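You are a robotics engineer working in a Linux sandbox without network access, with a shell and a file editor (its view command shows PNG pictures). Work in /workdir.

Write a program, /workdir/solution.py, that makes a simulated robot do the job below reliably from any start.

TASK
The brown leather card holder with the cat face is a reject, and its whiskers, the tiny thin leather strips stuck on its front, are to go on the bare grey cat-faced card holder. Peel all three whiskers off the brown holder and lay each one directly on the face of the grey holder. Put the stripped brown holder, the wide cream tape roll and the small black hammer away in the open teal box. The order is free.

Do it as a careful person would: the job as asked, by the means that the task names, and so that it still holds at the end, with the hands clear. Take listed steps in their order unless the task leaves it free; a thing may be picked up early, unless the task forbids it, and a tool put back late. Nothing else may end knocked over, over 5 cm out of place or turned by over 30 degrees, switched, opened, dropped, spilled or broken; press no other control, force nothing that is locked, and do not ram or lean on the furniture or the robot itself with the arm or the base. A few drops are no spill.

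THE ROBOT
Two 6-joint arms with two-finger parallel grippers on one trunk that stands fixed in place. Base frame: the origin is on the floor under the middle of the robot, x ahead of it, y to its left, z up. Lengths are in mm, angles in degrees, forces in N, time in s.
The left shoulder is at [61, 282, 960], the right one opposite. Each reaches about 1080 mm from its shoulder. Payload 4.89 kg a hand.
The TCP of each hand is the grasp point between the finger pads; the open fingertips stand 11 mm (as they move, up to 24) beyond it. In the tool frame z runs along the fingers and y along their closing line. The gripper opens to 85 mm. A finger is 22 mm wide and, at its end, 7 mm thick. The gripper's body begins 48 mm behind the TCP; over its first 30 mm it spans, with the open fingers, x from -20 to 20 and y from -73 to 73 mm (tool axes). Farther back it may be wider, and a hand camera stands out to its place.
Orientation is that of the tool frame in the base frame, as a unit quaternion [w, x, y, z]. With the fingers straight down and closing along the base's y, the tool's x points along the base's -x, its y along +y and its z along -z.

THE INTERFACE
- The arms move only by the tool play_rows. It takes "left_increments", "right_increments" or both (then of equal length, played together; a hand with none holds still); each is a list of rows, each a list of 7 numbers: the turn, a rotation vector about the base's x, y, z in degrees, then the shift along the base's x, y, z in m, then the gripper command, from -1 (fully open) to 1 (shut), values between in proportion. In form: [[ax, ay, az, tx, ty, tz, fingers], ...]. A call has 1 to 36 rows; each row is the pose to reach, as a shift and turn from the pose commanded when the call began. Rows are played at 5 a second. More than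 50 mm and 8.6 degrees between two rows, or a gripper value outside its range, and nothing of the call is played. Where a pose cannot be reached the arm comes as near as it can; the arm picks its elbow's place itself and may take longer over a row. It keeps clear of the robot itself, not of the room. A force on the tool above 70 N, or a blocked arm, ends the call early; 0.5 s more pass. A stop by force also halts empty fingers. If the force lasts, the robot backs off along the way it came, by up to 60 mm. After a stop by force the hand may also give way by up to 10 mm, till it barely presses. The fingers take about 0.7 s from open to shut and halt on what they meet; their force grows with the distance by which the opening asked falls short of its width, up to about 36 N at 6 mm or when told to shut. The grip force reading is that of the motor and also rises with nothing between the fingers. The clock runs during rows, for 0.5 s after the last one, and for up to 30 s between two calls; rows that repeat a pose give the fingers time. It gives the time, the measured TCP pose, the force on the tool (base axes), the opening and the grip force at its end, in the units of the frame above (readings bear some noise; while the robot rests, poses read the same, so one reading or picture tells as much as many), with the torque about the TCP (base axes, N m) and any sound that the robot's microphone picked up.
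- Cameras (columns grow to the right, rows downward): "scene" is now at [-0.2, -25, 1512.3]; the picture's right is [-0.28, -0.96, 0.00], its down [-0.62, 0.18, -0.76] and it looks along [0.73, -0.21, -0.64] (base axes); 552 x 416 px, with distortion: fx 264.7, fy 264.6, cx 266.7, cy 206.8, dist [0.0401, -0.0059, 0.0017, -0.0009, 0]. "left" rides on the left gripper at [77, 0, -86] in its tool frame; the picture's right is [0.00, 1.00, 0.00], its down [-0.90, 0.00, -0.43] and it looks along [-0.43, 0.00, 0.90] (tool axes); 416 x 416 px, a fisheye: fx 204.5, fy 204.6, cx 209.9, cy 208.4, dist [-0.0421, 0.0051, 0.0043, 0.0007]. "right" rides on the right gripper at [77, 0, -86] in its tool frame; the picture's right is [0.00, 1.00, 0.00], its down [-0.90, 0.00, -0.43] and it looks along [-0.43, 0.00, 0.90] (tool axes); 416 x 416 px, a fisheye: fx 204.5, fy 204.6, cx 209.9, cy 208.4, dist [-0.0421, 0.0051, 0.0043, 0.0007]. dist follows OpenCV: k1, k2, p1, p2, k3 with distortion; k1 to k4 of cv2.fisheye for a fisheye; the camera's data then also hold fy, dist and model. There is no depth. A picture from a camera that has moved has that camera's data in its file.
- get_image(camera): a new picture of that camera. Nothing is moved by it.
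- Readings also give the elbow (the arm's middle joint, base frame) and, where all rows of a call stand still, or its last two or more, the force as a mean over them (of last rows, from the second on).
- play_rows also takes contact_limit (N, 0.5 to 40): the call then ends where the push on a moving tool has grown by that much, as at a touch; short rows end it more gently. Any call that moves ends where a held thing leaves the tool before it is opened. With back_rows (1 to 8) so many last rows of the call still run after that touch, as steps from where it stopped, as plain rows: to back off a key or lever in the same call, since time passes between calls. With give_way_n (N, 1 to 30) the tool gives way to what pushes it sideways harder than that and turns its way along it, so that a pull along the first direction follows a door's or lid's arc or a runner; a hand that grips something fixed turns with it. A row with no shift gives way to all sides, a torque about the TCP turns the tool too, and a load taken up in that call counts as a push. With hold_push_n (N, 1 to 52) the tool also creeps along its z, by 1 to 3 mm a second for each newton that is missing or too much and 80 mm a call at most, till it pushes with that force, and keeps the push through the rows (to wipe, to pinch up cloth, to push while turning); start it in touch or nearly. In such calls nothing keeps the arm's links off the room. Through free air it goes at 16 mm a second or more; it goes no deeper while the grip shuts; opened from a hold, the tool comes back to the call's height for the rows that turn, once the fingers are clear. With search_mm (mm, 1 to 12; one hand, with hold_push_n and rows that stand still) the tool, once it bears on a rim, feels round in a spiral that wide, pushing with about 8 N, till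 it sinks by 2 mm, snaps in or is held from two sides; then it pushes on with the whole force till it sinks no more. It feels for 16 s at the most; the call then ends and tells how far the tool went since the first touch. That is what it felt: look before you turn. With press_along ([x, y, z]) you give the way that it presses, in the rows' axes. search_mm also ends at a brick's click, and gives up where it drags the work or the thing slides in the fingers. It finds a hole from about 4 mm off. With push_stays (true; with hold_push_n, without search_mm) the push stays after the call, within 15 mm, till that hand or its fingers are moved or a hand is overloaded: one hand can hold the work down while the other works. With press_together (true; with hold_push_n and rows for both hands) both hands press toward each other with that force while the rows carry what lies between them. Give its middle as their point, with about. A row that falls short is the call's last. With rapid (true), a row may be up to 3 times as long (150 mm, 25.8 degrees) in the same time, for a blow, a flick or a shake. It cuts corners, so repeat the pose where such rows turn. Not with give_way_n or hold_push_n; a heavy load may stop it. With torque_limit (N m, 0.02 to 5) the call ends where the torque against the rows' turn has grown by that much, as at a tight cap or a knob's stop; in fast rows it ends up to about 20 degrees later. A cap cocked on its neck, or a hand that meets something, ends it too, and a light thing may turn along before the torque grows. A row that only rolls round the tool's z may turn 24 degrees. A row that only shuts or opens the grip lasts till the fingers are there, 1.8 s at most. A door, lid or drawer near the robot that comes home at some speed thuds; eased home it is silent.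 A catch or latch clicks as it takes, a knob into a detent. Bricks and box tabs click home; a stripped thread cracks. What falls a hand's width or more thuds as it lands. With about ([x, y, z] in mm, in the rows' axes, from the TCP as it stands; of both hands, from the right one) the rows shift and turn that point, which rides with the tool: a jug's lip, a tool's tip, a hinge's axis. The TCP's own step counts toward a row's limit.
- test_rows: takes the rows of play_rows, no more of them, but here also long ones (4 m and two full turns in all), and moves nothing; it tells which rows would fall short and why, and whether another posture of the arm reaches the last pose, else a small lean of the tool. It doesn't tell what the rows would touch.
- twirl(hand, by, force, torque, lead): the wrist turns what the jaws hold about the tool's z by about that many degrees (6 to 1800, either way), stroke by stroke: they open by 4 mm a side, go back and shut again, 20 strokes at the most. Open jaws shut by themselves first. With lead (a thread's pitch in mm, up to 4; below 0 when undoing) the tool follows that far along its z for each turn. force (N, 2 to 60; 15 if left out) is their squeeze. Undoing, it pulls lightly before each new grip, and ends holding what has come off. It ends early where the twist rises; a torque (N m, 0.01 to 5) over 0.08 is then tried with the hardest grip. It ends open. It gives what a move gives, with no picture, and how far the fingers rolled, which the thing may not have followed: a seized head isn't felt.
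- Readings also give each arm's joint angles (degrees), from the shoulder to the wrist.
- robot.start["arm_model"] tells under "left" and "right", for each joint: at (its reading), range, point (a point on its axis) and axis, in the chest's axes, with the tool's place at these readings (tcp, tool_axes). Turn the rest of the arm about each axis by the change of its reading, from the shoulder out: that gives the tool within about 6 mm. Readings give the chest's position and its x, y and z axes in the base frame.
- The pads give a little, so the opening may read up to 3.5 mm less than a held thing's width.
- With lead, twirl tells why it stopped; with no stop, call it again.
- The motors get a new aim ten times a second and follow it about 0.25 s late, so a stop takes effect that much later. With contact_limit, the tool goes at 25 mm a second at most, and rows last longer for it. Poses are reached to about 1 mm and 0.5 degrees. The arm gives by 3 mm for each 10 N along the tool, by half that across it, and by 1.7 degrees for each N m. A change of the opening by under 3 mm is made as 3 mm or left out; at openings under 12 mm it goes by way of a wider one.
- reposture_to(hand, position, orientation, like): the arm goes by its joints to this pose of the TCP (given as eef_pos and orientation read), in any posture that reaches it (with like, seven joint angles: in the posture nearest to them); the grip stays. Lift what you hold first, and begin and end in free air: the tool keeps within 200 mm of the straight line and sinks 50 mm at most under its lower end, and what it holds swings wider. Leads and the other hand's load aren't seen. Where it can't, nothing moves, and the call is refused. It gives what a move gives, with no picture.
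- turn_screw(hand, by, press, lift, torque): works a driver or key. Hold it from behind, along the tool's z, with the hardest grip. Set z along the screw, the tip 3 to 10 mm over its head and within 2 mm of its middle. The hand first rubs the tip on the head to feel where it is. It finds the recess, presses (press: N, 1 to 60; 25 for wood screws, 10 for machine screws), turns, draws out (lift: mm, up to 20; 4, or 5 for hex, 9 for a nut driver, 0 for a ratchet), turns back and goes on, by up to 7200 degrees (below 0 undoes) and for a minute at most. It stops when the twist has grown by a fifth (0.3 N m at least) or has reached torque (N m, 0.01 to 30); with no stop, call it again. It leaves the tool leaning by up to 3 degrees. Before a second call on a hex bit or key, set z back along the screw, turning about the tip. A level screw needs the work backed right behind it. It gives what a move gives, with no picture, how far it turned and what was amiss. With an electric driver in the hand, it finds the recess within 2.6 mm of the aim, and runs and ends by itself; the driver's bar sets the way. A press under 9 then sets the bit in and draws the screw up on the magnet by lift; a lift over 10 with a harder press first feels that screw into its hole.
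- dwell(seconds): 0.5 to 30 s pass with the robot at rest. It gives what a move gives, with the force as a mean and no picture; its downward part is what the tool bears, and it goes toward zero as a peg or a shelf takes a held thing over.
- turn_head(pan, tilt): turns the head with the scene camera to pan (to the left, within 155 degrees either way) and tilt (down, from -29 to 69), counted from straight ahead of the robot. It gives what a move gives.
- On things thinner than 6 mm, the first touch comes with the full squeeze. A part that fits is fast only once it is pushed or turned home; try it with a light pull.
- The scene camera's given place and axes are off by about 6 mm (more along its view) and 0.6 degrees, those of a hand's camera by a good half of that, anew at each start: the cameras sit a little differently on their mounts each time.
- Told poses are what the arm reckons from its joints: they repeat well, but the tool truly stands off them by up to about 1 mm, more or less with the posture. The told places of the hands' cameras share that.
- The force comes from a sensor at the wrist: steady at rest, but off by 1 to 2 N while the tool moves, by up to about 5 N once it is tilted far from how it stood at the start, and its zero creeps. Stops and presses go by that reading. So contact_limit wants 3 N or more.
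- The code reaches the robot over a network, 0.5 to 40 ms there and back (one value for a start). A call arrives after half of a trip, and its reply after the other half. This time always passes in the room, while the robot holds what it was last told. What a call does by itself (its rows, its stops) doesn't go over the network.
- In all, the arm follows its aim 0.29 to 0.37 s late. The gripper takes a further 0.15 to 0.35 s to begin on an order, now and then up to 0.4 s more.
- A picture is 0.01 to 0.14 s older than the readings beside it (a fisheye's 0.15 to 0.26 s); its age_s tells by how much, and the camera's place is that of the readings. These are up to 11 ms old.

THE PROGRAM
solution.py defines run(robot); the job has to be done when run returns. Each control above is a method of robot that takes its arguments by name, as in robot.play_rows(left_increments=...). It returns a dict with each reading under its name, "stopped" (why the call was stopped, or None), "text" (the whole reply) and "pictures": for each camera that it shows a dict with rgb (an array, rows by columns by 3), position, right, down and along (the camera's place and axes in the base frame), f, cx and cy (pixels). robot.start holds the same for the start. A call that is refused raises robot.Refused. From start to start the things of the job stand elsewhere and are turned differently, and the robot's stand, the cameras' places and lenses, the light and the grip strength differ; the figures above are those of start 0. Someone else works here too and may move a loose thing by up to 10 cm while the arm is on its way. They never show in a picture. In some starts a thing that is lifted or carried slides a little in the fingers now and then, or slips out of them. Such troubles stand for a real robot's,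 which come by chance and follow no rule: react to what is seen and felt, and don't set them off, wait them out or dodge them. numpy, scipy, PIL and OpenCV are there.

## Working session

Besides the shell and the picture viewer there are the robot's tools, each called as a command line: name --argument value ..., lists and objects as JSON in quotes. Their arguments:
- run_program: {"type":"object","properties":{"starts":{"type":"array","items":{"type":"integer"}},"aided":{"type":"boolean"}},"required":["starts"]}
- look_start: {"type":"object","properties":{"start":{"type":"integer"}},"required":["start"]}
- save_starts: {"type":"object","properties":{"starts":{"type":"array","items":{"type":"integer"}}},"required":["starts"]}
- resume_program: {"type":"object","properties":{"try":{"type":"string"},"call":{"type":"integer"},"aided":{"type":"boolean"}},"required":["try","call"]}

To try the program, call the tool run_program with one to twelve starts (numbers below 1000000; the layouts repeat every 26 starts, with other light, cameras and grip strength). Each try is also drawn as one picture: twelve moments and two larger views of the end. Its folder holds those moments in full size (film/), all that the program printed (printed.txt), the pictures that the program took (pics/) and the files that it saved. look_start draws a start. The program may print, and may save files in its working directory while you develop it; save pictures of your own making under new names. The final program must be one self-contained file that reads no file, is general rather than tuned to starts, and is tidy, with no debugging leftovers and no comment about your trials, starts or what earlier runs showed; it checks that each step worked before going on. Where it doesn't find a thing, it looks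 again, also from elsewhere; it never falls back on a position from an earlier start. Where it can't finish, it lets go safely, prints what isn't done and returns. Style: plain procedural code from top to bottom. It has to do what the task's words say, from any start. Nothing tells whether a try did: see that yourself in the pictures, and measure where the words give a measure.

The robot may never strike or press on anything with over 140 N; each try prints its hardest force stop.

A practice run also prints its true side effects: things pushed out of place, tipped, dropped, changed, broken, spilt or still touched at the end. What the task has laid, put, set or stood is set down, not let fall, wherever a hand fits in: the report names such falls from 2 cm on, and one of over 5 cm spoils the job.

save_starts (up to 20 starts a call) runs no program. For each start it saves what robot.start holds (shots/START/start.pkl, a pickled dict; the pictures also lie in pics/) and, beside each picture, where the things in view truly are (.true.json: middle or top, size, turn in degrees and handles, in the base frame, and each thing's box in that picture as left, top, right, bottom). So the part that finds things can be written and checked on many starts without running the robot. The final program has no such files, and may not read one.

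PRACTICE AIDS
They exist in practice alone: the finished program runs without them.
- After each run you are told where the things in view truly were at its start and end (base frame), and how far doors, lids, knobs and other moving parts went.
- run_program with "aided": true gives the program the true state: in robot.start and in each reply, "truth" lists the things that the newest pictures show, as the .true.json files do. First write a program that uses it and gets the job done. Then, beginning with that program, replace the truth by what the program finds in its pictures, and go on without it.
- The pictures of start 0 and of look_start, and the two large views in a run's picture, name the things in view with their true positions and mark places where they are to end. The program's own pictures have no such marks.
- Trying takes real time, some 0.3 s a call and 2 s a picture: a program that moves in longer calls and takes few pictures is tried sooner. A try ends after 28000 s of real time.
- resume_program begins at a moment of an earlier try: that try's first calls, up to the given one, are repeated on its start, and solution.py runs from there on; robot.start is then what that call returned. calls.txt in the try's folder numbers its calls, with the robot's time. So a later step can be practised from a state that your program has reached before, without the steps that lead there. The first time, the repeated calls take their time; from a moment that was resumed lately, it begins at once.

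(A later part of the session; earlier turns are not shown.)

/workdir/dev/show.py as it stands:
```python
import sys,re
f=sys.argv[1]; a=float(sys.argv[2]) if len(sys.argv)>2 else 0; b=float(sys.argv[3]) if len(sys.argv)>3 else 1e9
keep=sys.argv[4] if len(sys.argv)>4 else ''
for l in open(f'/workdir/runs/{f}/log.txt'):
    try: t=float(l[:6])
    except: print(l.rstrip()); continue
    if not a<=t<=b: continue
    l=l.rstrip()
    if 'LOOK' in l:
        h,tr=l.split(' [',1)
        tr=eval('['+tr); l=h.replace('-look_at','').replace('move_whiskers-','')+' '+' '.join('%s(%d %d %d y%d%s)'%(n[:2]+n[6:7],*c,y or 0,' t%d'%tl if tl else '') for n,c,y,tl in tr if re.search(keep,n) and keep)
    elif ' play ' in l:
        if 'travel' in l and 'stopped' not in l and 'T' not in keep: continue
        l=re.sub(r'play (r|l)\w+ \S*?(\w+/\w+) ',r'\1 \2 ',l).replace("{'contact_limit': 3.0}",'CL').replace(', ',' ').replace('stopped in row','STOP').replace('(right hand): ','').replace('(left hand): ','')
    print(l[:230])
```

```bash
cd /workdir; python3 dev/show.py 010_start0 149 330 'whi|crook' | grep -v 'spot\|still\|calib\|whiskers_on' | cut -c1-200 | head -70; python3 dev/show.py 010_start0 440 600 'hamm|tape' | cut -c1-220
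```

```text
 149.2   strips ['(-1.6 -1.7 4.5 y171)']
 156.9 LOOK 24_take_whisker-look_past crd(691 -1 756 y-48) brw(607 114 756 y-52)
 160.8 r take_whisker/touch 10 CL [600.5 121.3 778.9] goal [600.4 121.0 773.0] tilt 0 F [-0.3 0.0 1.8] T [0.0 -0.03 0.03] w 14.5 STOP 9 the force on the tool changed
 162.6 r take_whisker/press 5 {'hold_push_n': 3.0} [600.5 121.3 778.7] goal [600.5 121.3 778.9] tilt 0 F [-0.1 0.2 2.9] T [-0.03 -0.01 0.02] w 14.5
 165.1 r take_whisker/set_fingers 6  [600.3 121.3 778.8] goal [600.5 121.3 778.7] tilt 0 F [-0.4 -0.2 3.7] T [-0.02 -0.03 0.01] w 0.0
 166.1 r move_whiskers/take_whisker 6  [601.0 121.0 783.6] goal [600.5 121.3 788.7] tilt 0 F [0.5 -0.9 -0.7] T [0.12 0.06 0.02] w 0.0 STOP 4 the held thing left the tool;
 166.1 TROUBLE stopped in row 4 (right hand): the held thing left the tool; the commanded pose is now the measured one
 168.4 r release/set_fingers 6  [601.0 121.0 783.7] goal [601.0 121.0 783.6] tilt 0 F [0.7 0.0 0.0] T [0.0 0.09 0.03] w 10.9
 170.3 r recover/recover 6  [600.8 121.1 919.8] goal [601.0 121.0 920.0] tilt 0 F [-0.4 0.1 -0.3] T [-0.02 -0.04 0.0] w 10.9
 173.3   strips ['(-24.7 -18.8 4.5 y-170)', '(26.3 -8.7 4.5 y-176)']
 189.7   strips ['(-0.6 -2.2 4.5 y-169)']
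 196.9 LOOK 30_take_whisker-look_past crd(691 -1 756 y-48) brw(610 116 756 y-33) brw(727 -40 756 y125)
 200.9 r take_whisker/touch 10 CL [618.3 110.9 778.9] goal [618.1 110.5 773.0] tilt 0 F [-0.4 0.4 1.9] T [-0.06 -0.04 0.03] w 14.5 STOP 9 the force on the tool changed
 202.6 r take_whisker/press 5 {'hold_push_n': 3.0} [618.3 110.9 778.7] goal [618.3 110.9 778.9] tilt 0 F [-0.3 0.3 3.4] T [-0.07 -0.05 0.03] w 14.5
 205.2 r take_whisker/set_fingers 6  [618.1 111.0 777.9] goal [618.3 110.9 778.7] tilt 0 F [-0.6 -0.1 2.1] T [-0.02 -0.03 0.03] w 0.0
 207.1 r move_whiskers/take_whisker 6  [618.1 110.9 787.5] goal [618.3 110.9 788.7] tilt 0 F [-0.2 0.2 0.0] T [-0.04 -0.04 0.0] w 0.0
 207.1 TROUBLE the whisker is not between the fingers
 209.6 r release/set_fingers 6  [618.1 110.9 787.5] goal [618.3 110.9 788.7] tilt 0 F [-0.2 0.4 0.1] T [-0.06 -0.04 0.0] w 10.9
 211.5 r recover/recover 6  [617.7 110.7 919.1] goal [618.3 110.9 920.0] tilt 0 F [-0.3 0.2 0.3] T [-0.04 -0.05 0.04] w 10.9
 213.9   strips ['(25.3 -8.8 4.5 y-177)', '(-25.0 -18.9 4.5 y-170)']
 229.5   strips []
 237.7 LOOK 36_dropped_whiskers crd(691 -1 756 y-48) brw(727 -40 756 y125)
 237.7   strips ['(691.5 -4.6 0.0 y131)', '(725.3 -41.4 0.0 y122)']
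 241.3 LOOK 37_dropped_whiskers crd(691 -1 756 y-48) brw(727 -40 756 y125)
 241.3   strips []
 244.9 LOOK 38_dropped_whiskers crd(691 -1 756 y-48) brw(727 -40 756 y125)
 244.9   strips ['(725.4 -41.6 0.0 y125)', '(689.4 -2.0 0.0 y131)']
 248.9 LOOK 39_dropped_whiskers crd(691 -1 756 y-48)
 248.9   strips []
 252.5 LOOK 40_dropped_whiskers crd(691 -1 756 y-48) brw(610 117 754 y-40 t9) brw(727 -40 756 y125)
 252.5   strips ['(691.0 0.9 0.0 y134)', '(626.1 -65.6 0.0 y134)', '(580.4 -18.5 0.0 y135)', '(646.0 -86.2 0.0 y140)', '(547.8 11.0 0.0 y135)']
 256.6 LOOK 41_dropped_whiskers crd(691 -1 756 y-48) brw(610 117 754 y-40 t9) brw(727 -40 756 y125)
 256.6   strips ['(643.3 -81.4 0.0 y137)', '(638.5 -86.7 0.0 y135)']
 262.6 r take_whisker/touch 10 CL [643.3 -81.6 774.0] goal [643.3 -81.4 768.5] tilt 0 F [-0.1 0.0 1.3] T [-0.01 -0.04 0.04] w 13.9 STOP 8 the force on the tool changed
 264.3 r take_whisker/press 5 {'hold_push_n': 3.0} [643.3 -81.6 774.0] goal [643.3 -81.6 774.0] tilt 0 F [-0.3 0.0 3.5] T [-0.03 -0.05 0.04] w 13.9
 266.9 r take_whisker/set_fingers 6  [643.3 -81.5 773.6] goal [643.3 -81.6 774.0] tilt 0 F [0.1 0.6 2.8] T [0.0 -0.06 0.04] w 0.0
 268.8 r move_whiskers/take_whisker 6  [643.4 -81.6 782.9] goal [643.3 -81.6 784.0] tilt 0 F [0.2 0.5 0.1] T [-0.09 0.02 0.02] w 0.0
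 268.8 TROUBLE the whisker is not between the fingers
 270.9 r release/set_fingers 6  [643.4 -81.5 782.8] goal [643.3 -81.6 784.0] tilt 0 F [0.2 0.3 0.1] T [-0.06 0.03 0.02] w 10.9
 272.8 r recover/recover 6  [642.9 -81.7 919.2] goal [643.3 -81.6 920.0] tilt 0 F [0.2 0.0 0.1] T [-0.01 0.03 0.01] w 10.9
 275.6   strips ['(-24.8 -19.0 4.5 y-170)', '(26.2 -8.7 4.5 y-176)']
 291.8   strips []
 299.2 LOOK 47_dropped_whiskers crd(691 -1 756 y-48) brw(727 -40 756 y125)
 299.2   strips ['(691.8 -2.9 0.0 y131)', '(725.6 -39.6 0.0 y122)']
 302.9 LOOK 48_dropped_whiskers crd(691 -1 756 y-48)
 302.9   strips []
 306.6 LOOK 49_dropped_whiskers crd(691 -1 756 y-48) brw(727 -40 756 y125)
 306.6   strips ['(725.4 -39.9 0.0 y125)', '(689.5 -0.5 0.0 y131)', '(642.0 -76.5 0.0 y135)', '(663.6 -98.2 0.0 y135)']
 310.8 LOOK 50_dropped_whiskers crd(691 -1 756 y-48) brw(727 -40 756 y125)
 310.8   strips ['(628.3 -67.9 0.0 y136)', '(652.1 -92.9 0.0 y139)', '(640.6 -94.9 0.0 y138)']
 314.9 r take_whisker/touch 10 CL [628.4 -68.0 773.9] goal [628.3 -67.9 768.5] tilt 0 F [-0.3 -0.2 1.5] T [0.04 -0.02 0.01] w 13.9 STOP 8 the force on the tool changed
 316.6 r take_whisker/press 5 {'hold_push_n': 3.0} [628.4 -68.0 773.8] goal [628.4 -68.0 773.9] tilt 0 F [-0.5 -0.5 3.4] T [0.06 -0.02 0.02] w 13.9
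 319.0 r take_whisker/set_fingers 6  [628.0 -68.0 773.3] goal [628.4 -68.0 773.8] tilt 0 F [-3.3 -1.3 6.2] T [-0.1 0.02 0.02] w 0.0
 320.9 r move_whiskers/take_whisker 6  [627.9 -68.1 782.9] goal [628.4 -68.0 783.8] tilt 0 F [-0.2 0.1 -0.4] T [0.0 -0.04 0.0] w 0.0
 320.9 TROUBLE the whisker is not between the fingers
 323.2 r release/set_fingers 6  [627.9 -68.1 782.9] goal [628.4 -68.0 783.8] tilt 0 F [0.0 -0.2 -0.3] T [0.05 -0.01 0.0] w 10.9
 325.1 r recover/recover 6  [627.8 -68.3 919.6] goal [628.4 -68.0 920.0] tilt 0 F [0.3 0.2 0.2] T [-0.01 0.03 0.01] w 10.9
 327.5   strips ['(25.4 -8.5 4.5 y-176)', '(-25.3 -18.8 4.5 y-169)']
 442.6 LOOK 72_hiskers-whiskers_on_brown-locate 
 442.6   spot brown holder (612.8 118.0 750.0 y-42) 0.93
 446.1 LOOK 73_whiskers_on_brown 
 446.1   still brown holder (612.8 118.0 750.0 y-42) (612.4 118.0 750.0 y-42) 0.82 True
 451.1 LOOK 74_whiskers_on_brown 
 451.1   still brown holder (612.4 118.0 750.0 y-42) (612.4 118.6 750.0 y-42) 0.84 True
 455.6 LOOK 75_whiskers_on_brown 
 455.6   still brown holder (612.4 118.6 750.0 y-42) (612.5 118.5 750.0 y-41) 0.86 True
 455.6   calibrate True [ 0.  -2.3  1.3] [-0.02  0.08  0.05]
 455.6   strips []
 462.9 LOOK 76_dropped_whiskers 
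 462.9   strips ['(691.9 -5.1 0.0 y130)', '(725.2 -40.9 0.0 y123)']
 466.5 LOOK 77_dropped_whiskers 
 466.5   strips []
 469.9 LOOK 78_dropped_whiskers 
 469.9   strips ['(725.3 -41.7 0.0 y125)', '(689.3 -2.1 0.0 y131)']
 473.7 LOOK 79_dropped_whiskers 
 473.7   strips []
 477.3 LOOK 80_dropped_whiskers 
 477.3   strips ['(690.9 1.1 0.0 y134)', '(645.0 -84.3 0.0 y135)', '(621.5 -60.5 0.0 y135)', '(583.5 -20.8 0.0 y134)']
 482.1 LOOK 81_dropped_whiskers 
 482.1   strips ['(668.6 -106.1 0.0 y134)', '(646.0 -83.7 0.0 y135)', '(641.4 -89.5 0.0 y134)']
 488.2 r take_whisker/touch 10 CL [668.7 -106.1 773.9] goal [668.6 -106.1 768.5] tilt 0 F [-0.1 0.4 1.7] T [-0.05 0.02 0.02] w 14.5 STOP 9 the force on the tool changed
 489.9 r take_whisker/press 5 {'hold_push_n': 3.0} [668.7 -106.1 773.9] goal [668.7 -106.1 773.9] tilt 0 F [0.3 0.4 1.3] T [-0.05 0.03 0.02] w 14.5
 492.4 r take_whisker/set_fingers 6  [668.7 -105.9 773.6] goal [668.7 -106.1 773.9] tilt 0 F [0.2 1.8 2.8] T [-0.06 -0.01 0.01] w 0.0
 494.3 r move_whiskers/take_whisker 6  [668.3 -106.2 783.2] goal [668.7 -106.1 783.9] tilt 0 F [-0.6 0.4 0.0] T [-0.06 -0.06 0.0] w 0.0
 494.3 TROUBLE the whisker is not between the fingers
 496.7 r release/set_fingers 6  [668.3 -106.2 783.3] goal [668.7 -106.1 783.9] tilt 0 F [-0.9 0.7 0.2] T [-0.09 -0.1 0.01] w 10.9
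 498.6 r recover/recover 6  [668.0 -106.2 919.7] goal [668.7 -106.1 920.0] tilt 0 F [-0.2 0.5 -0.1] T [-0.06 -0.03 0.01] w 10.9
 498.6   spot tape roll (775.0 147.7 750.0 y0) 0.40
 498.6   spot tape roll (774.4 145.1 750.0 y0) 0.47
 498.6   spot tape roll (774.2 143.3 750.0 y0) 0.52
 498.6   spot tape roll (831.5 -66.5 750.0 y0) 0.38
 498.6   spot tape roll (773.3 143.5 750.0 y0) 0.93
 498.6   spot tape roll (765.6 -140.5 750.0 y0) 0.25
 498.6   spot tape roll (779.7 -162.7 750.0 y0) 0.30
 502.1 LOOK 82_put_away-locate 
 502.1   spot tape roll (773.0 142.6 750.0 y0) 0.85
 508.8 LOOK 83_put_away-take 
 508.8   still tape roll (773.0 142.6 750.0 y0) (772.3 143.9 750.0 y0) 0.86 True
 510.0 r put_away/take 2  [735.8 122.9 803.9] goal [736.6 123.2 804.4] tilt 0 F [0.1 0.3 0.8] T [-0.05 0.03 0.02] w 21.6
 513.3 r take/touch 13 CL [736.2 122.9 780.0] goal [736.6 123.2 780.4] tilt 0 F [0.6 0.3 0.7] T [-0.04 0.08 0.02] w 21.6
 515.7 r take/set_fingers 6  [736.2 122.9 780.0] goal [736.6 123.2 780.4] tilt 0 F [0.5 0.0 0.8] T [0.0 0.07 0.03] w 6.8
 517.6 r put_away/take 6  [736.0 122.6 804.8] goal [736.6 123.2 805.4] tilt 0 F [0.0 0.4 0.1] T [-0.07 0.03 0.01] w 6.8
 526.2 LOOK 84_put_away-lower_into_box 
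 526.2   still box (873.5 23.8 750.0 y45) (873.4 24.3 750.0 y45) 0.83 True
 527.3 r put_away/lower_into_box 1  [903.0 23.2 924.0] goal [903.2 24.2 924.3] tilt 18 F [-0.9 0.9 0.3] T [-0.08 -0.08 -0.01] w 6.5
 531.2 r put_away/lower_into_box 16 CL [903.6 24.0 860.9] goal [903.2 24.2 861.6] tilt 18 F [-0.3 0.0 0.1] T [0.04 -0.01 0.04] w 6.5
 535.4 r put_away/lower_into_box 16 CL [903.4 23.9 801.5] goal [903.2 24.2 799.3] tilt 18 F [0.0 0.3 0.5] T [-0.03 0.05 0.03] w 6.8 STOP 16 the force on the tool change
 537.7 r release/set_fingers 6  [903.4 23.9 801.5] goal [903.4 23.9 801.5] tilt 18 F [0.0 0.4 0.1] T [-0.02 0.02 0.03] w 16.0
 540.2 r put_away/lower_into_box 9  [902.7 24.0 924.9] goal [903.2 24.2 924.3] tilt 18 F [-0.4 0.7 -0.3] T [-0.04 -0.04 -0.02] w 16.0
 542.2 LOOK 85_put_away-locate 
 542.2   spot box (873.2 24.5 750.0 y45) 0.91
 542.2   spot tape roll (874.2 23.2 756.0 y0) 0.87
 542.2   spot tape roll (873.9 22.7 764.0 y0) 0.62
 542.2   spot hammer (902.9 -197.8 750.0 y-134) 0.97
 542.2   spot hammer (908.6 -202.7 750.0 y-134) 0.94
 542.2   spot hammer (905.3 -195.9 750.0 y-135) 0.61
 542.2   spot hammer (1114.9 261.9 750.0 y-135) 0.66
 542.2   spot hammer (805.6 241.8 750.0 y45) 0.63
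 542.2   spot hammer (1083.1 220.7 750.0 y-133) 0.52
 542.2   spot hammer (1051.6 188.7 750.0 y-135) 0.72
 548.7 LOOK 86_put_away-locate 
 548.7   spot hammer (909.2 -202.3 750.0 y-134) 0.97
 552.3 LOOK 87_put_away-take 
 552.3   still hammer (909.2 -202.3 750.0 y-134) (909.5 -201.6 750.0 y-134) 0.97 True
 553.5 r put_away/take 2  [918.9 -191.1 802.0] goal [919.1 -191.7 801.7] tilt 30 F [0.1 0.8 0.6] T [-0.07 0.07 0.02] w 37.6
 556.8 r take/touch 13 CL [918.6 -191.2 778.0] goal [919.1 -191.7 777.7] tilt 30 F [-0.1 0.4 0.8] T [-0.02 0.03 0.04] w 37.6
 559.8 r take/set_fingers 6  [918.6 -191.3 777.9] goal [919.1 -191.7 777.7] tilt 30 F [0.2 0.5 0.5] T [-0.02 0.05 0.04] w 12.1
 561.2 r put_away/take 6  [918.8 -191.4 802.1] goal [919.1 -191.7 802.7] tilt 30 F [0.1 -0.1 -0.2] T [0.09 0.02 0.06] w 0.0 STOP 5 the held thing left the tool;
 561.2 TROUBLE stopped in row 5 (right hand): the held thing left the tool; the commanded pose is now the measured one
 563.5 r release/set_fingers 6  [918.7 -191.4 802.2] goal [918.8 -191.4 802.1] tilt 30 F [0.2 0.0 -0.3] T [0.07 0.01 0.05] w 10.9
 565.3 r recover/recover 5  [918.7 -191.4 920.1] goal [918.8 -191.4 920.0] tilt 30 F [0.0 0.7 0.3] T [-0.04 0.02 0.0] w 10.9
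 567.5 LOOK 88_put_away-locate 
 567.5   spot box (873.0 24.3 750.0 y45) 0.92
```

View /workdir/runs/010_start3/film.png

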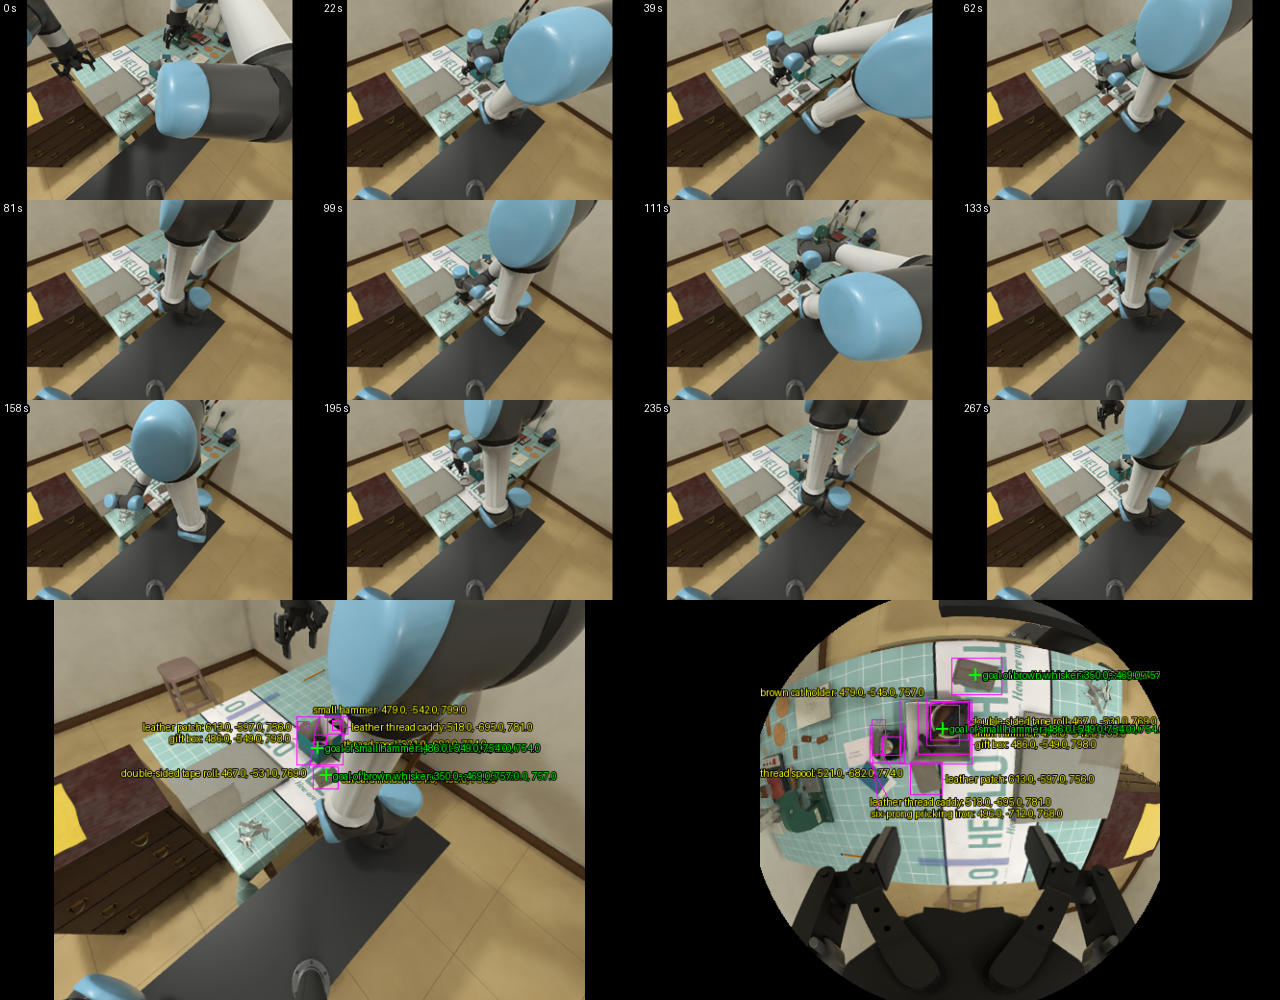

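```bash
cd /workdir; ls dev; wc -l dev/p*.py; cat dev/p1_head.py dev/p2a_cam.py
```

```text
base.py
build.sh
cam.py
d9_debug.py
e1.py
e2.py
e3.py
e4.py
e5.py
lib.py
mont.py
old_truthjob.py
p1_head.py
p2a_cam.py
p2b_find.py
p3_plan.py
p4_job.py
show.py
t_box.py
t_box2.py
t_cal.py
t_cal2.py
t_col.py
t_find.py
t_kin.py
t_plan.py
t_prof.py
t_shape.py
t_start.py
t_tall.py
t_wh.py
  229 dev/p1_head.py
  136 dev/p2a_cam.py
  184 dev/p2b_find.py
  182 dev/p3_plan.py
  424 dev/p4_job.py
 1155 total
"""Moves the three whiskers from the brown card holder to the grey one, then puts
the brown holder, the tape roll and the hammer into the teal box.

Lengths are in mm and angles in degrees. A pose is a 4 x 4 matrix in the base frame.
"""
import functools
import itertools

import cv2
import numpy as np
from scipy.optimize import least_squares
from scipy.spatial.transform import Rotation

# The bench and the things on it.
BENCH = 750.0                    # height of the bench top
FACE = 4.5                       # a card holder's face over the bench
HOLDER_LENGTH, HOLDER_WIDTH = 102.0, 75.0
WHISKER_LENGTH = 26.0
TAPE_OUTER, TAPE_INNER, TAPE_HEIGHT = 44.0, 38.5, 19.0
HAMMER_LENGTH, HEAD_LENGTH, HEAD_THICKNESS = 160.0, 55.0, 17.0
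BOX_INNER, BOX_OUTER, BOX_FLOOR, BOX_RIM = 62.0, 65.5, 4.0, 97.0

# The arms: an elbow arm with an offset wrist.
HANDS = ("right", "left")
SIDE = {"left": 1.0, "right": -1.0}
SHOULDER = {"left": np.array([60.0, 420.0, 960.0]), "right": np.array([60.0, -420.0, 960.0])}
WRIST_ASIDE, WRIST_AHEAD, WRIST_TO_TCP = 133.3, 99.7, 242.1
STRETCH_MIN, STRETCH_MAX, TWIST_MAX = 150.0, 806.0, 171.0
CAMERA_IN_TOOL = np.array([77.0, 0.0, -86.0])
OPEN, NARROW = 85.0, 14.0        # the fingers' full opening, and their opening around a whisker
TRAVEL = BENCH + 170.0           # TCP height at which an empty hand clears everything nearby
LOW = BENCH + 55.0               # TCP height at which it clears the flat things
OVER_RIM = BOX_RIM + 18.0        # the lift that takes a thing from the box's floor to above its rim

UP = np.array([0.0, 0.0, 1.0])
now = {}                         # the robot, its last reading and what is known so far


class Trouble(Exception):
    """A step that could not be carried out."""


# ---------------------------------------------------------------- poses

def shift(x=0.0, y=0.0, z=0.0):
    pose = np.eye(4)
    pose[:3, 3] = x, y, z
    return pose


def turn(axis, angle):
    pose = np.eye(4)
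    i, j = {"x": (1, 2), "y": (2, 0), "z": (0, 1)}[axis]
    c, s = np.cos(np.radians(angle)), np.sin(np.radians(angle))
    pose[i, i], pose[i, j], pose[j, i], pose[j, j] = c, -s, s, c
    return pose


def on_bench(x, y, yaw):
    return shift(x, y, BENCH) @ turn("z", yaw)


def yaw_of(pose):
    return np.degrees(np.arctan2(pose[1, 0], pose[0, 0]))


def pointing_down(yaw, pitch=0.0, roll=0.0):
    """Fingers down, the camera behind them as seen along yaw; pitch swings the fingers ahead."""
    return turn("z", yaw) @ turn("x", roll) @ turn("y", 180.0 - pitch)


def raised(pose, height):
    return shift(z=height) @ pose


def at_height(pose, z):
    return raised(pose, z - pose[2, 3])


def carry(poses, points):
    """Points given in the frame of each pose, in the frame that the poses are given in."""
    return points @ np.swapaxes(poses[..., :3, :3], -1, -2) + poses[..., None, :3, 3]


def unit(vectors):
    return vectors / np.linalg.norm(vectors, axis=-1, keepdims=True)


def apart(a, b):
    return np.linalg.norm(a[:2, 3] - b[:2, 3])


def tilt_of(poses):
    return np.degrees(np.arccos(np.clip(-poses[..., 2, 2], -1.0, 1.0)))


# ---------------------------------------------------------------- the arm's shape

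def wrist_axis(hand, position, along):
    """The axis of the last joint but one, and how far the arm is stretched to reach it."""
    wrist = position - WRIST_TO_TCP * along - SHOULDER[hand]
    radius = np.maximum(np.hypot(wrist[..., 0], wrist[..., 1]), WRIST_ASIDE)
    heading = np.arctan2(wrist[..., 1], wrist[..., 0]) + SIDE[hand] * np.arcsin(WRIST_ASIDE / radius)
    across = np.stack([-np.sin(heading), np.cos(heading), 0.0 * heading], -1)
    axis = unit(np.cross(along, across))
    return axis, np.linalg.norm(wrist + SIDE[hand] * WRIST_ASIDE * across - WRIST_AHEAD * axis, axis=-1)


def posture(hand, poses):
    """The arm's stretch and the twist of its last joint at these tool poses."""
    along, ahead = poses[..., :3, 2], -poses[..., :3, 0]
    axis, stretch = wrist_axis(hand, poses[..., :3, 3], along)
    sine = np.sum(np.cross(ahead, axis) * along, -1)
    return stretch, np.degrees(np.arctan2(sine, np.sum(ahead * axis, -1)))


def reachable(hand, poses, spare=0.0):
    stretch, twist = posture(hand, poses)
    return (stretch > STRETCH_MIN + spare) & (stretch < STRETCH_MAX - spare) & (np.abs(twist) < TWIST_MAX - spare / 2)


def fingertip(width):
    """How far the fingertips stand beyond the TCP at this opening."""
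    return np.sqrt(57.5 ** 2 - (width / 2 - 5.7) ** 2) - 33.0


@functools.lru_cache
def hand_outline(width):
    """Points on the outside of the fingers, the gripper's body and the camera, in the tool frame."""
    tip, half = fingertip(width), width / 2
    elbow = (14.0, 62.0 + width * 0.08, -64.0 - width * 0.28)
    finger = [(11.0, half + 7.5, tip), (11.0, half + 13.0, tip - 34.0), (14.0, half + 31.5, tip - 50.0), elbow,
              (14.0, 55.0, -100.0)]
    link = [(20.0, half + 10.0, tip - 42.0), (20.0, 20.0, -66.0), (30.0, 38.0, -66.0), (32.0, 32.0, -240.0)]
    points = []
    for chain in (finger, link):
        for a, b in zip(chain, chain[1:]):
            points += list(np.linspace(a, b, 6))
    points = [p * (sx, sy, 1) for p in points for sx in (1, -1) for sy in (1, -1)]
    for along in (0.0, 0.35):
        points += [CAMERA_IN_TOOL * (1 - along, 1, 1) + corner
                   for corner in itertools.product((-16, 16), (-22, 22), (-30, 10))]
    return np.unique(np.round(points, 1), axis=0)


# ---------------------------------------------------------------- moving

def note(reading):
    now["reading"] = reading
    return reading


def tool(hand):
    """The measured pose of a hand's TCP."""
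    w, x, y, z = now["reading"][hand + "_orientation"]
    pose = shift(*now["reading"][hand + "_eef_pos"])
    pose[:3, :3] = Rotation.from_quat([x, y, z, w]).as_matrix()
    return pose


def opening(hand):
    return now["reading"][hand + "_width"]


def play(hand, poses, **options):
    """Plays one call's worth of poses; returns why it stopped, or None."""
    start = now["aim"][hand]
    grip = float(np.clip(1.0 - 2.0 * now["width"][hand] / OPEN, -1.0, 1.0))
    rows = []
    for pose in poses:
        spin = Rotation.from_matrix(pose[:3, :3] @ start[:3, :3].T).as_rotvec(degrees=True)
        rows.append([*spin.tolist(), *((pose[:3, 3] - start[:3, 3]) / 1000.0).tolist(), grip])
    reading = note(now["robot"].play_rows(**{hand + "_increments": rows}, **options))
    astray = np.linalg.norm(tool(hand)[:3, 3] - poses[-1][:3, 3]) > 4.0
    now["aim"][hand] = tool(hand) if reading["stopped"] or astray or "hold_push_n" in options else poses[-1]
    return reading["stopped"]


def way_between(hand, start, goal):
    """Closely spaced poses along a straight line; a long turn keeps within the last joint's range."""
    t = np.linspace(0.0, 1.0, 400)[:, None]
    poses = np.tile(np.eye(4), (len(t), 1, 1))
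    poses[:, :3, 3] = (1 - t) * start[:3, 3] + t * goal[:3, 3]
    first, last = posture(hand, start)[1], posture(hand, goal)[1]
    if abs(last - first) < 45.0:
        spin = Rotation.from_matrix(goal[:3, :3] @ start[:3, :3].T).as_rotvec()
        poses[:, :3, :3] = Rotation.from_rotvec(t * spin).as_matrix() @ start[:3, :3]
    else:
        along = unit((1 - t) * start[:3, 2] + t * goal[:3, 2])
        axis = wrist_axis(hand, poses[:, :3, 3], along)[0]
        twist = np.radians((1 - t) * first + t * last)
        back = -(np.cos(twist) * axis + np.sin(twist) * np.cross(axis, along))
        poses[:, :3, :3] = np.stack([back, np.cross(along, back), along], -1)
    return poses


def go(hand, *goals, width=None, step=40.0, settle=0, **options):
    """Moves through the goals, at most step mm a row; returns why it stopped, or None."""
    if width is not None:
        now["width"][hand] = width
    rows, start = [], now["aim"][hand]
    for goal in goals:
        poses = way_between(hand, start, goal)
        spins = Rotation.from_matrix(poses[1:, :3, :3] @ np.swapaxes(poses[:-1, :3, :3], 1, 2)).magnitude()
        lengths = np.linalg.norm(np.diff(poses[:, :3, 3], axis=0), axis=1)
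        effort = np.cumsum(np.maximum(np.degrees(spins) / 7.5, lengths / step) + 1e-9)
        marks = np.linspace(0.0, effort[-1], int(np.ceil(effort[-1])) + 1)[1:-1]
        rows += list(poses[np.searchsorted(effort, marks) + 1]) + [goal]
        start = goal
    rows += [start] * settle
    for part in np.array_split(np.array(rows), int(np.ceil(len(rows) / 22))):
        stopped = play(hand, part, **options)
        if stopped:
            return stopped
    return None


def set_fingers(hand, width):
    now["width"][hand] = width
    return play(hand, [now["aim"][hand]] * 6)


def touch(hand, goal, step=1.5, force=3.0):
    """Moves slowly towards the goal; tells whether it met something on the way."""
    return go(hand, goal, step=step, contact_limit=force) is not None


def press(hand, force):
    play(hand, [now["aim"][hand]] * 5, hold_push_n=force)


# ---------------------------------------------------------------- cameras

def as_view(camera, picture):
    """A picture with its camera's told pose and a mask of the pixels that show the room."""
    told = shift(*picture["position"])
    told[:3, :3] = Rotation.from_matrix(np.stack([picture["right"], picture["down"], picture["along"]], 1)).as_matrix()
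    rgb = np.asarray(picture["rgb"], np.float32)
    clear = np.ones(rgb.shape[:2], np.uint8)
    if camera in HANDS:
        clear[:] = 0
        cv2.circle(clear, (round(picture["cx"]), round(picture["cy"])), round(0.49 * len(clear)), 1, -1)
    view = dict(camera=camera, told=told, rgb=rgb, level=cv2.GaussianBlur(np.log(rgb + 6.0), (0, 0), 0.6), clear=clear, fisheye=picture["model"] == "fisheye",
                focal=np.array([picture["f"], picture["fy"]]), middle=np.array([picture["cx"], picture["cy"]]),
                bend=np.asarray(picture["dist"], float))
    if camera in HANDS:
        hide_own_hand(view)
    return view


def hide_own_hand(view):
    width = opening(view["camera"])
    tip, half = fingertip(width), width / 2
    outline = [(-11, half - 1, tip + 1), (11, half - 1, tip + 1), (11, half + 9, tip + 1), (11, half + 15, tip - 34),
               (14, half + 34, tip - 50), (14, 76, -90), (30, 0, -75), (30, 0, -58), (20, max(half - 8, 0), tip - 50),
               (-11, half - 1, tip - 40)]
    for side in (1, -1):
        corners = np.array(outline) * (1, side, 1)
        edge = np.concatenate([np.linspace(a, b, 8) for a, b in zip(corners, np.roll(corners, -1, 0))])
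        hull = pixels(view, carry(tool(view["camera"]), edge))
        cv2.fillPoly(view["clear"], [np.round(hull).astype(np.int32)], 0)
    view["clear"][round(0.77 * len(view["clear"])):] = 0
    view["clear"] = cv2.erode(view["clear"], np.ones((9, 9), np.uint8))


def camera_pose(view, mount=None):
    """Where the camera truly stood: its told pose, corrected by how it sits on its mount."""
    return view["told"] @ (now["mount"].get(view["camera"], np.eye(4)) if mount is None else mount)


def pixels(view, points):
    pose, k = camera_pose(view), view["bend"]
    local = (points - pose[:3, 3]) @ pose[:3, :3]
    x, y, z = local[..., 0], local[..., 1], local[..., 2]
    if view["fisheye"]:
        off = np.hypot(x, y) + 1e-9
        angle = np.arctan2(off, z)
        t = angle * angle
        scale = angle * (1 + t * (k[0] + t * (k[1] + t * (k[2] + t * k[3])))) / off
        flat = np.stack([x * scale, y * scale], -1)
    else:
        z = np.maximum(z, 0.4 * np.hypot(x, y) + 1e-9)
        x, y = x / z, y / z
        t = x * x + y * y
        scale = 1 + t * (k[0] + t * (k[1] + t * k[4]))
        flat = np.stack([x * scale + 2 * k[2] * x * y + k[3] * (t + 2 * x * x),
                         y * scale + k[2] * (t + 2 * y * y) + 2 * k[3] * x * y], -1)
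    return flat * view["focal"] + view["middle"]


def sample(image, spots, border=cv2.BORDER_CONSTANT):
    """The image's values at these pixel places, whatever the shape of their array."""
    flat = spots.reshape(-1, 2).astype(np.float32)
    padded = np.concatenate([flat, np.zeros((-len(flat) % 1024, 2), np.float32)]).reshape(-1, 1024, 2)
    values = cv2.remap(image, padded, None, cv2.INTER_LINEAR, borderMode=border)
    return values.reshape(-1, *image.shape[2:])[:len(flat)].reshape(*spots.shape[:-1], *image.shape[2:])


def grid(frame, half_x, half_y, cell):
    """Points that cover a frame's plane, rows along its y and columns along its x."""
    xs, ys = (np.arange(-round(half / cell), round(half / cell) + 1) * cell for half in (half_x, half_y))
    return frame[:3, 3] + xs[None, :, None] * frame[:3, 0] + ys[:, None, None] * frame[:3, 1]


def top_down(view, points, layer="rgb"):
    """The picture redrawn on a grid of points, and which of them it shows."""
    spots = pixels(view, points)
    return sample(view[layer], spots), sample(view["clear"], spots) > 0


def contrast(rgb):
    """Fine detail of a picture as 8-bit grey, whatever the light on it."""
    level = cv2.GaussianBlur(np.log(rgb[..., 0] + 8.0), (0, 0), 1.0)
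    return np.clip(128 + 250 * (level - cv2.GaussianBlur(level, (0, 0), 8.0)), 0, 255).astype(np.uint8)


def shared_marks(first, second):
    """Marks on the bench that two views both show, as the points where each of them sees them."""
    eyes = [camera_pose(view)[:3, 3] for view in (first, second)]
    points = grid(shift(*((eyes[0] + eyes[1]) / 2)[:2], BENCH), 280, 280, 1.25)
    (a, seen_a), (b, seen_b) = top_down(first, points), top_down(second, points)
    usable = seen_a & seen_b
    for eye in eyes:
        usable &= np.linalg.norm(points - eye, axis=-1) < 2.2 * (eye[2] - BENCH)
    usable = cv2.erode(usable.astype(np.uint8), np.ones((19, 19), np.uint8))
    a, b = contrast(a), contrast(b)
    here = cv2.goodFeaturesToTrack(a, 250, 0.05, 8, mask=usable, blockSize=7)
    if here is None:
        return np.zeros((0, 3)), np.zeros((0, 3))
    there, found, misfit = cv2.calcOpticalFlowPyrLK(a, b, here, None, winSize=(19, 19), maxLevel=2)
    back = cv2.calcOpticalFlowPyrLK(b, a, there, None, winSize=(19, 19), maxLevel=2)[0]
    good = ((found[:, 0] > 0) & (misfit[:, 0] < 22) & (np.linalg.norm(back - here, axis=-1)[:, 0] < 0.5)
            & (np.linalg.norm(there - here, axis=-1)[:, 0] < 18))
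    return [points[0, 0] + 1.25 * np.pad(spots[good, 0], ((0, 0), (0, 1))) for spots in (here, there)]


def as_mount(numbers):
    mount = shift(*numbers[:3])
    mount[:3, :3] = Rotation.from_rotvec(numbers[3:], degrees=True).as_matrix()
    return mount


def calibrate(views):
    """Finds how a hand's camera sits on its mount, so that its views agree on the marks of the bench."""
    numbers, camera = np.zeros(6), views[0]["camera"]
    for slack in (3.0, 0.8):
        rays = [(view, (marks - camera_pose(view)[:3, 3]) @ camera_pose(view)[:3, :3])
                for pair in itertools.combinations(views, 2) for view, marks in zip(pair, shared_marks(*pair))]

        def gaps(numbers):
            ends = []
            for view, local in rays:
                pose = camera_pose(view, as_mount(numbers))
                down = local @ pose[:3, :3].T
                ends.append(pose[:2, 3] + down[:, :2] * (BENCH - pose[2, 3]) / down[:, 2:])
            return np.concatenate(ends[::2]) - np.concatenate(ends[1::2])

        def misfits(numbers):
            gap = gaps(numbers)
            damped = gap / np.sqrt(1.0 + np.sum(gap ** 2, 1, keepdims=True) / slack ** 2)
            return np.r_[damped.ravel(), numbers / (2.5, 2.5, 5.0, 0.3, 0.3, 0.3)]

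        numbers = least_squares(misfits, numbers).x
        now["mount"][camera] = as_mount(numbers)
    return np.sum(np.linalg.norm(gaps(numbers), axis=1) < 1.2) >= 60
```

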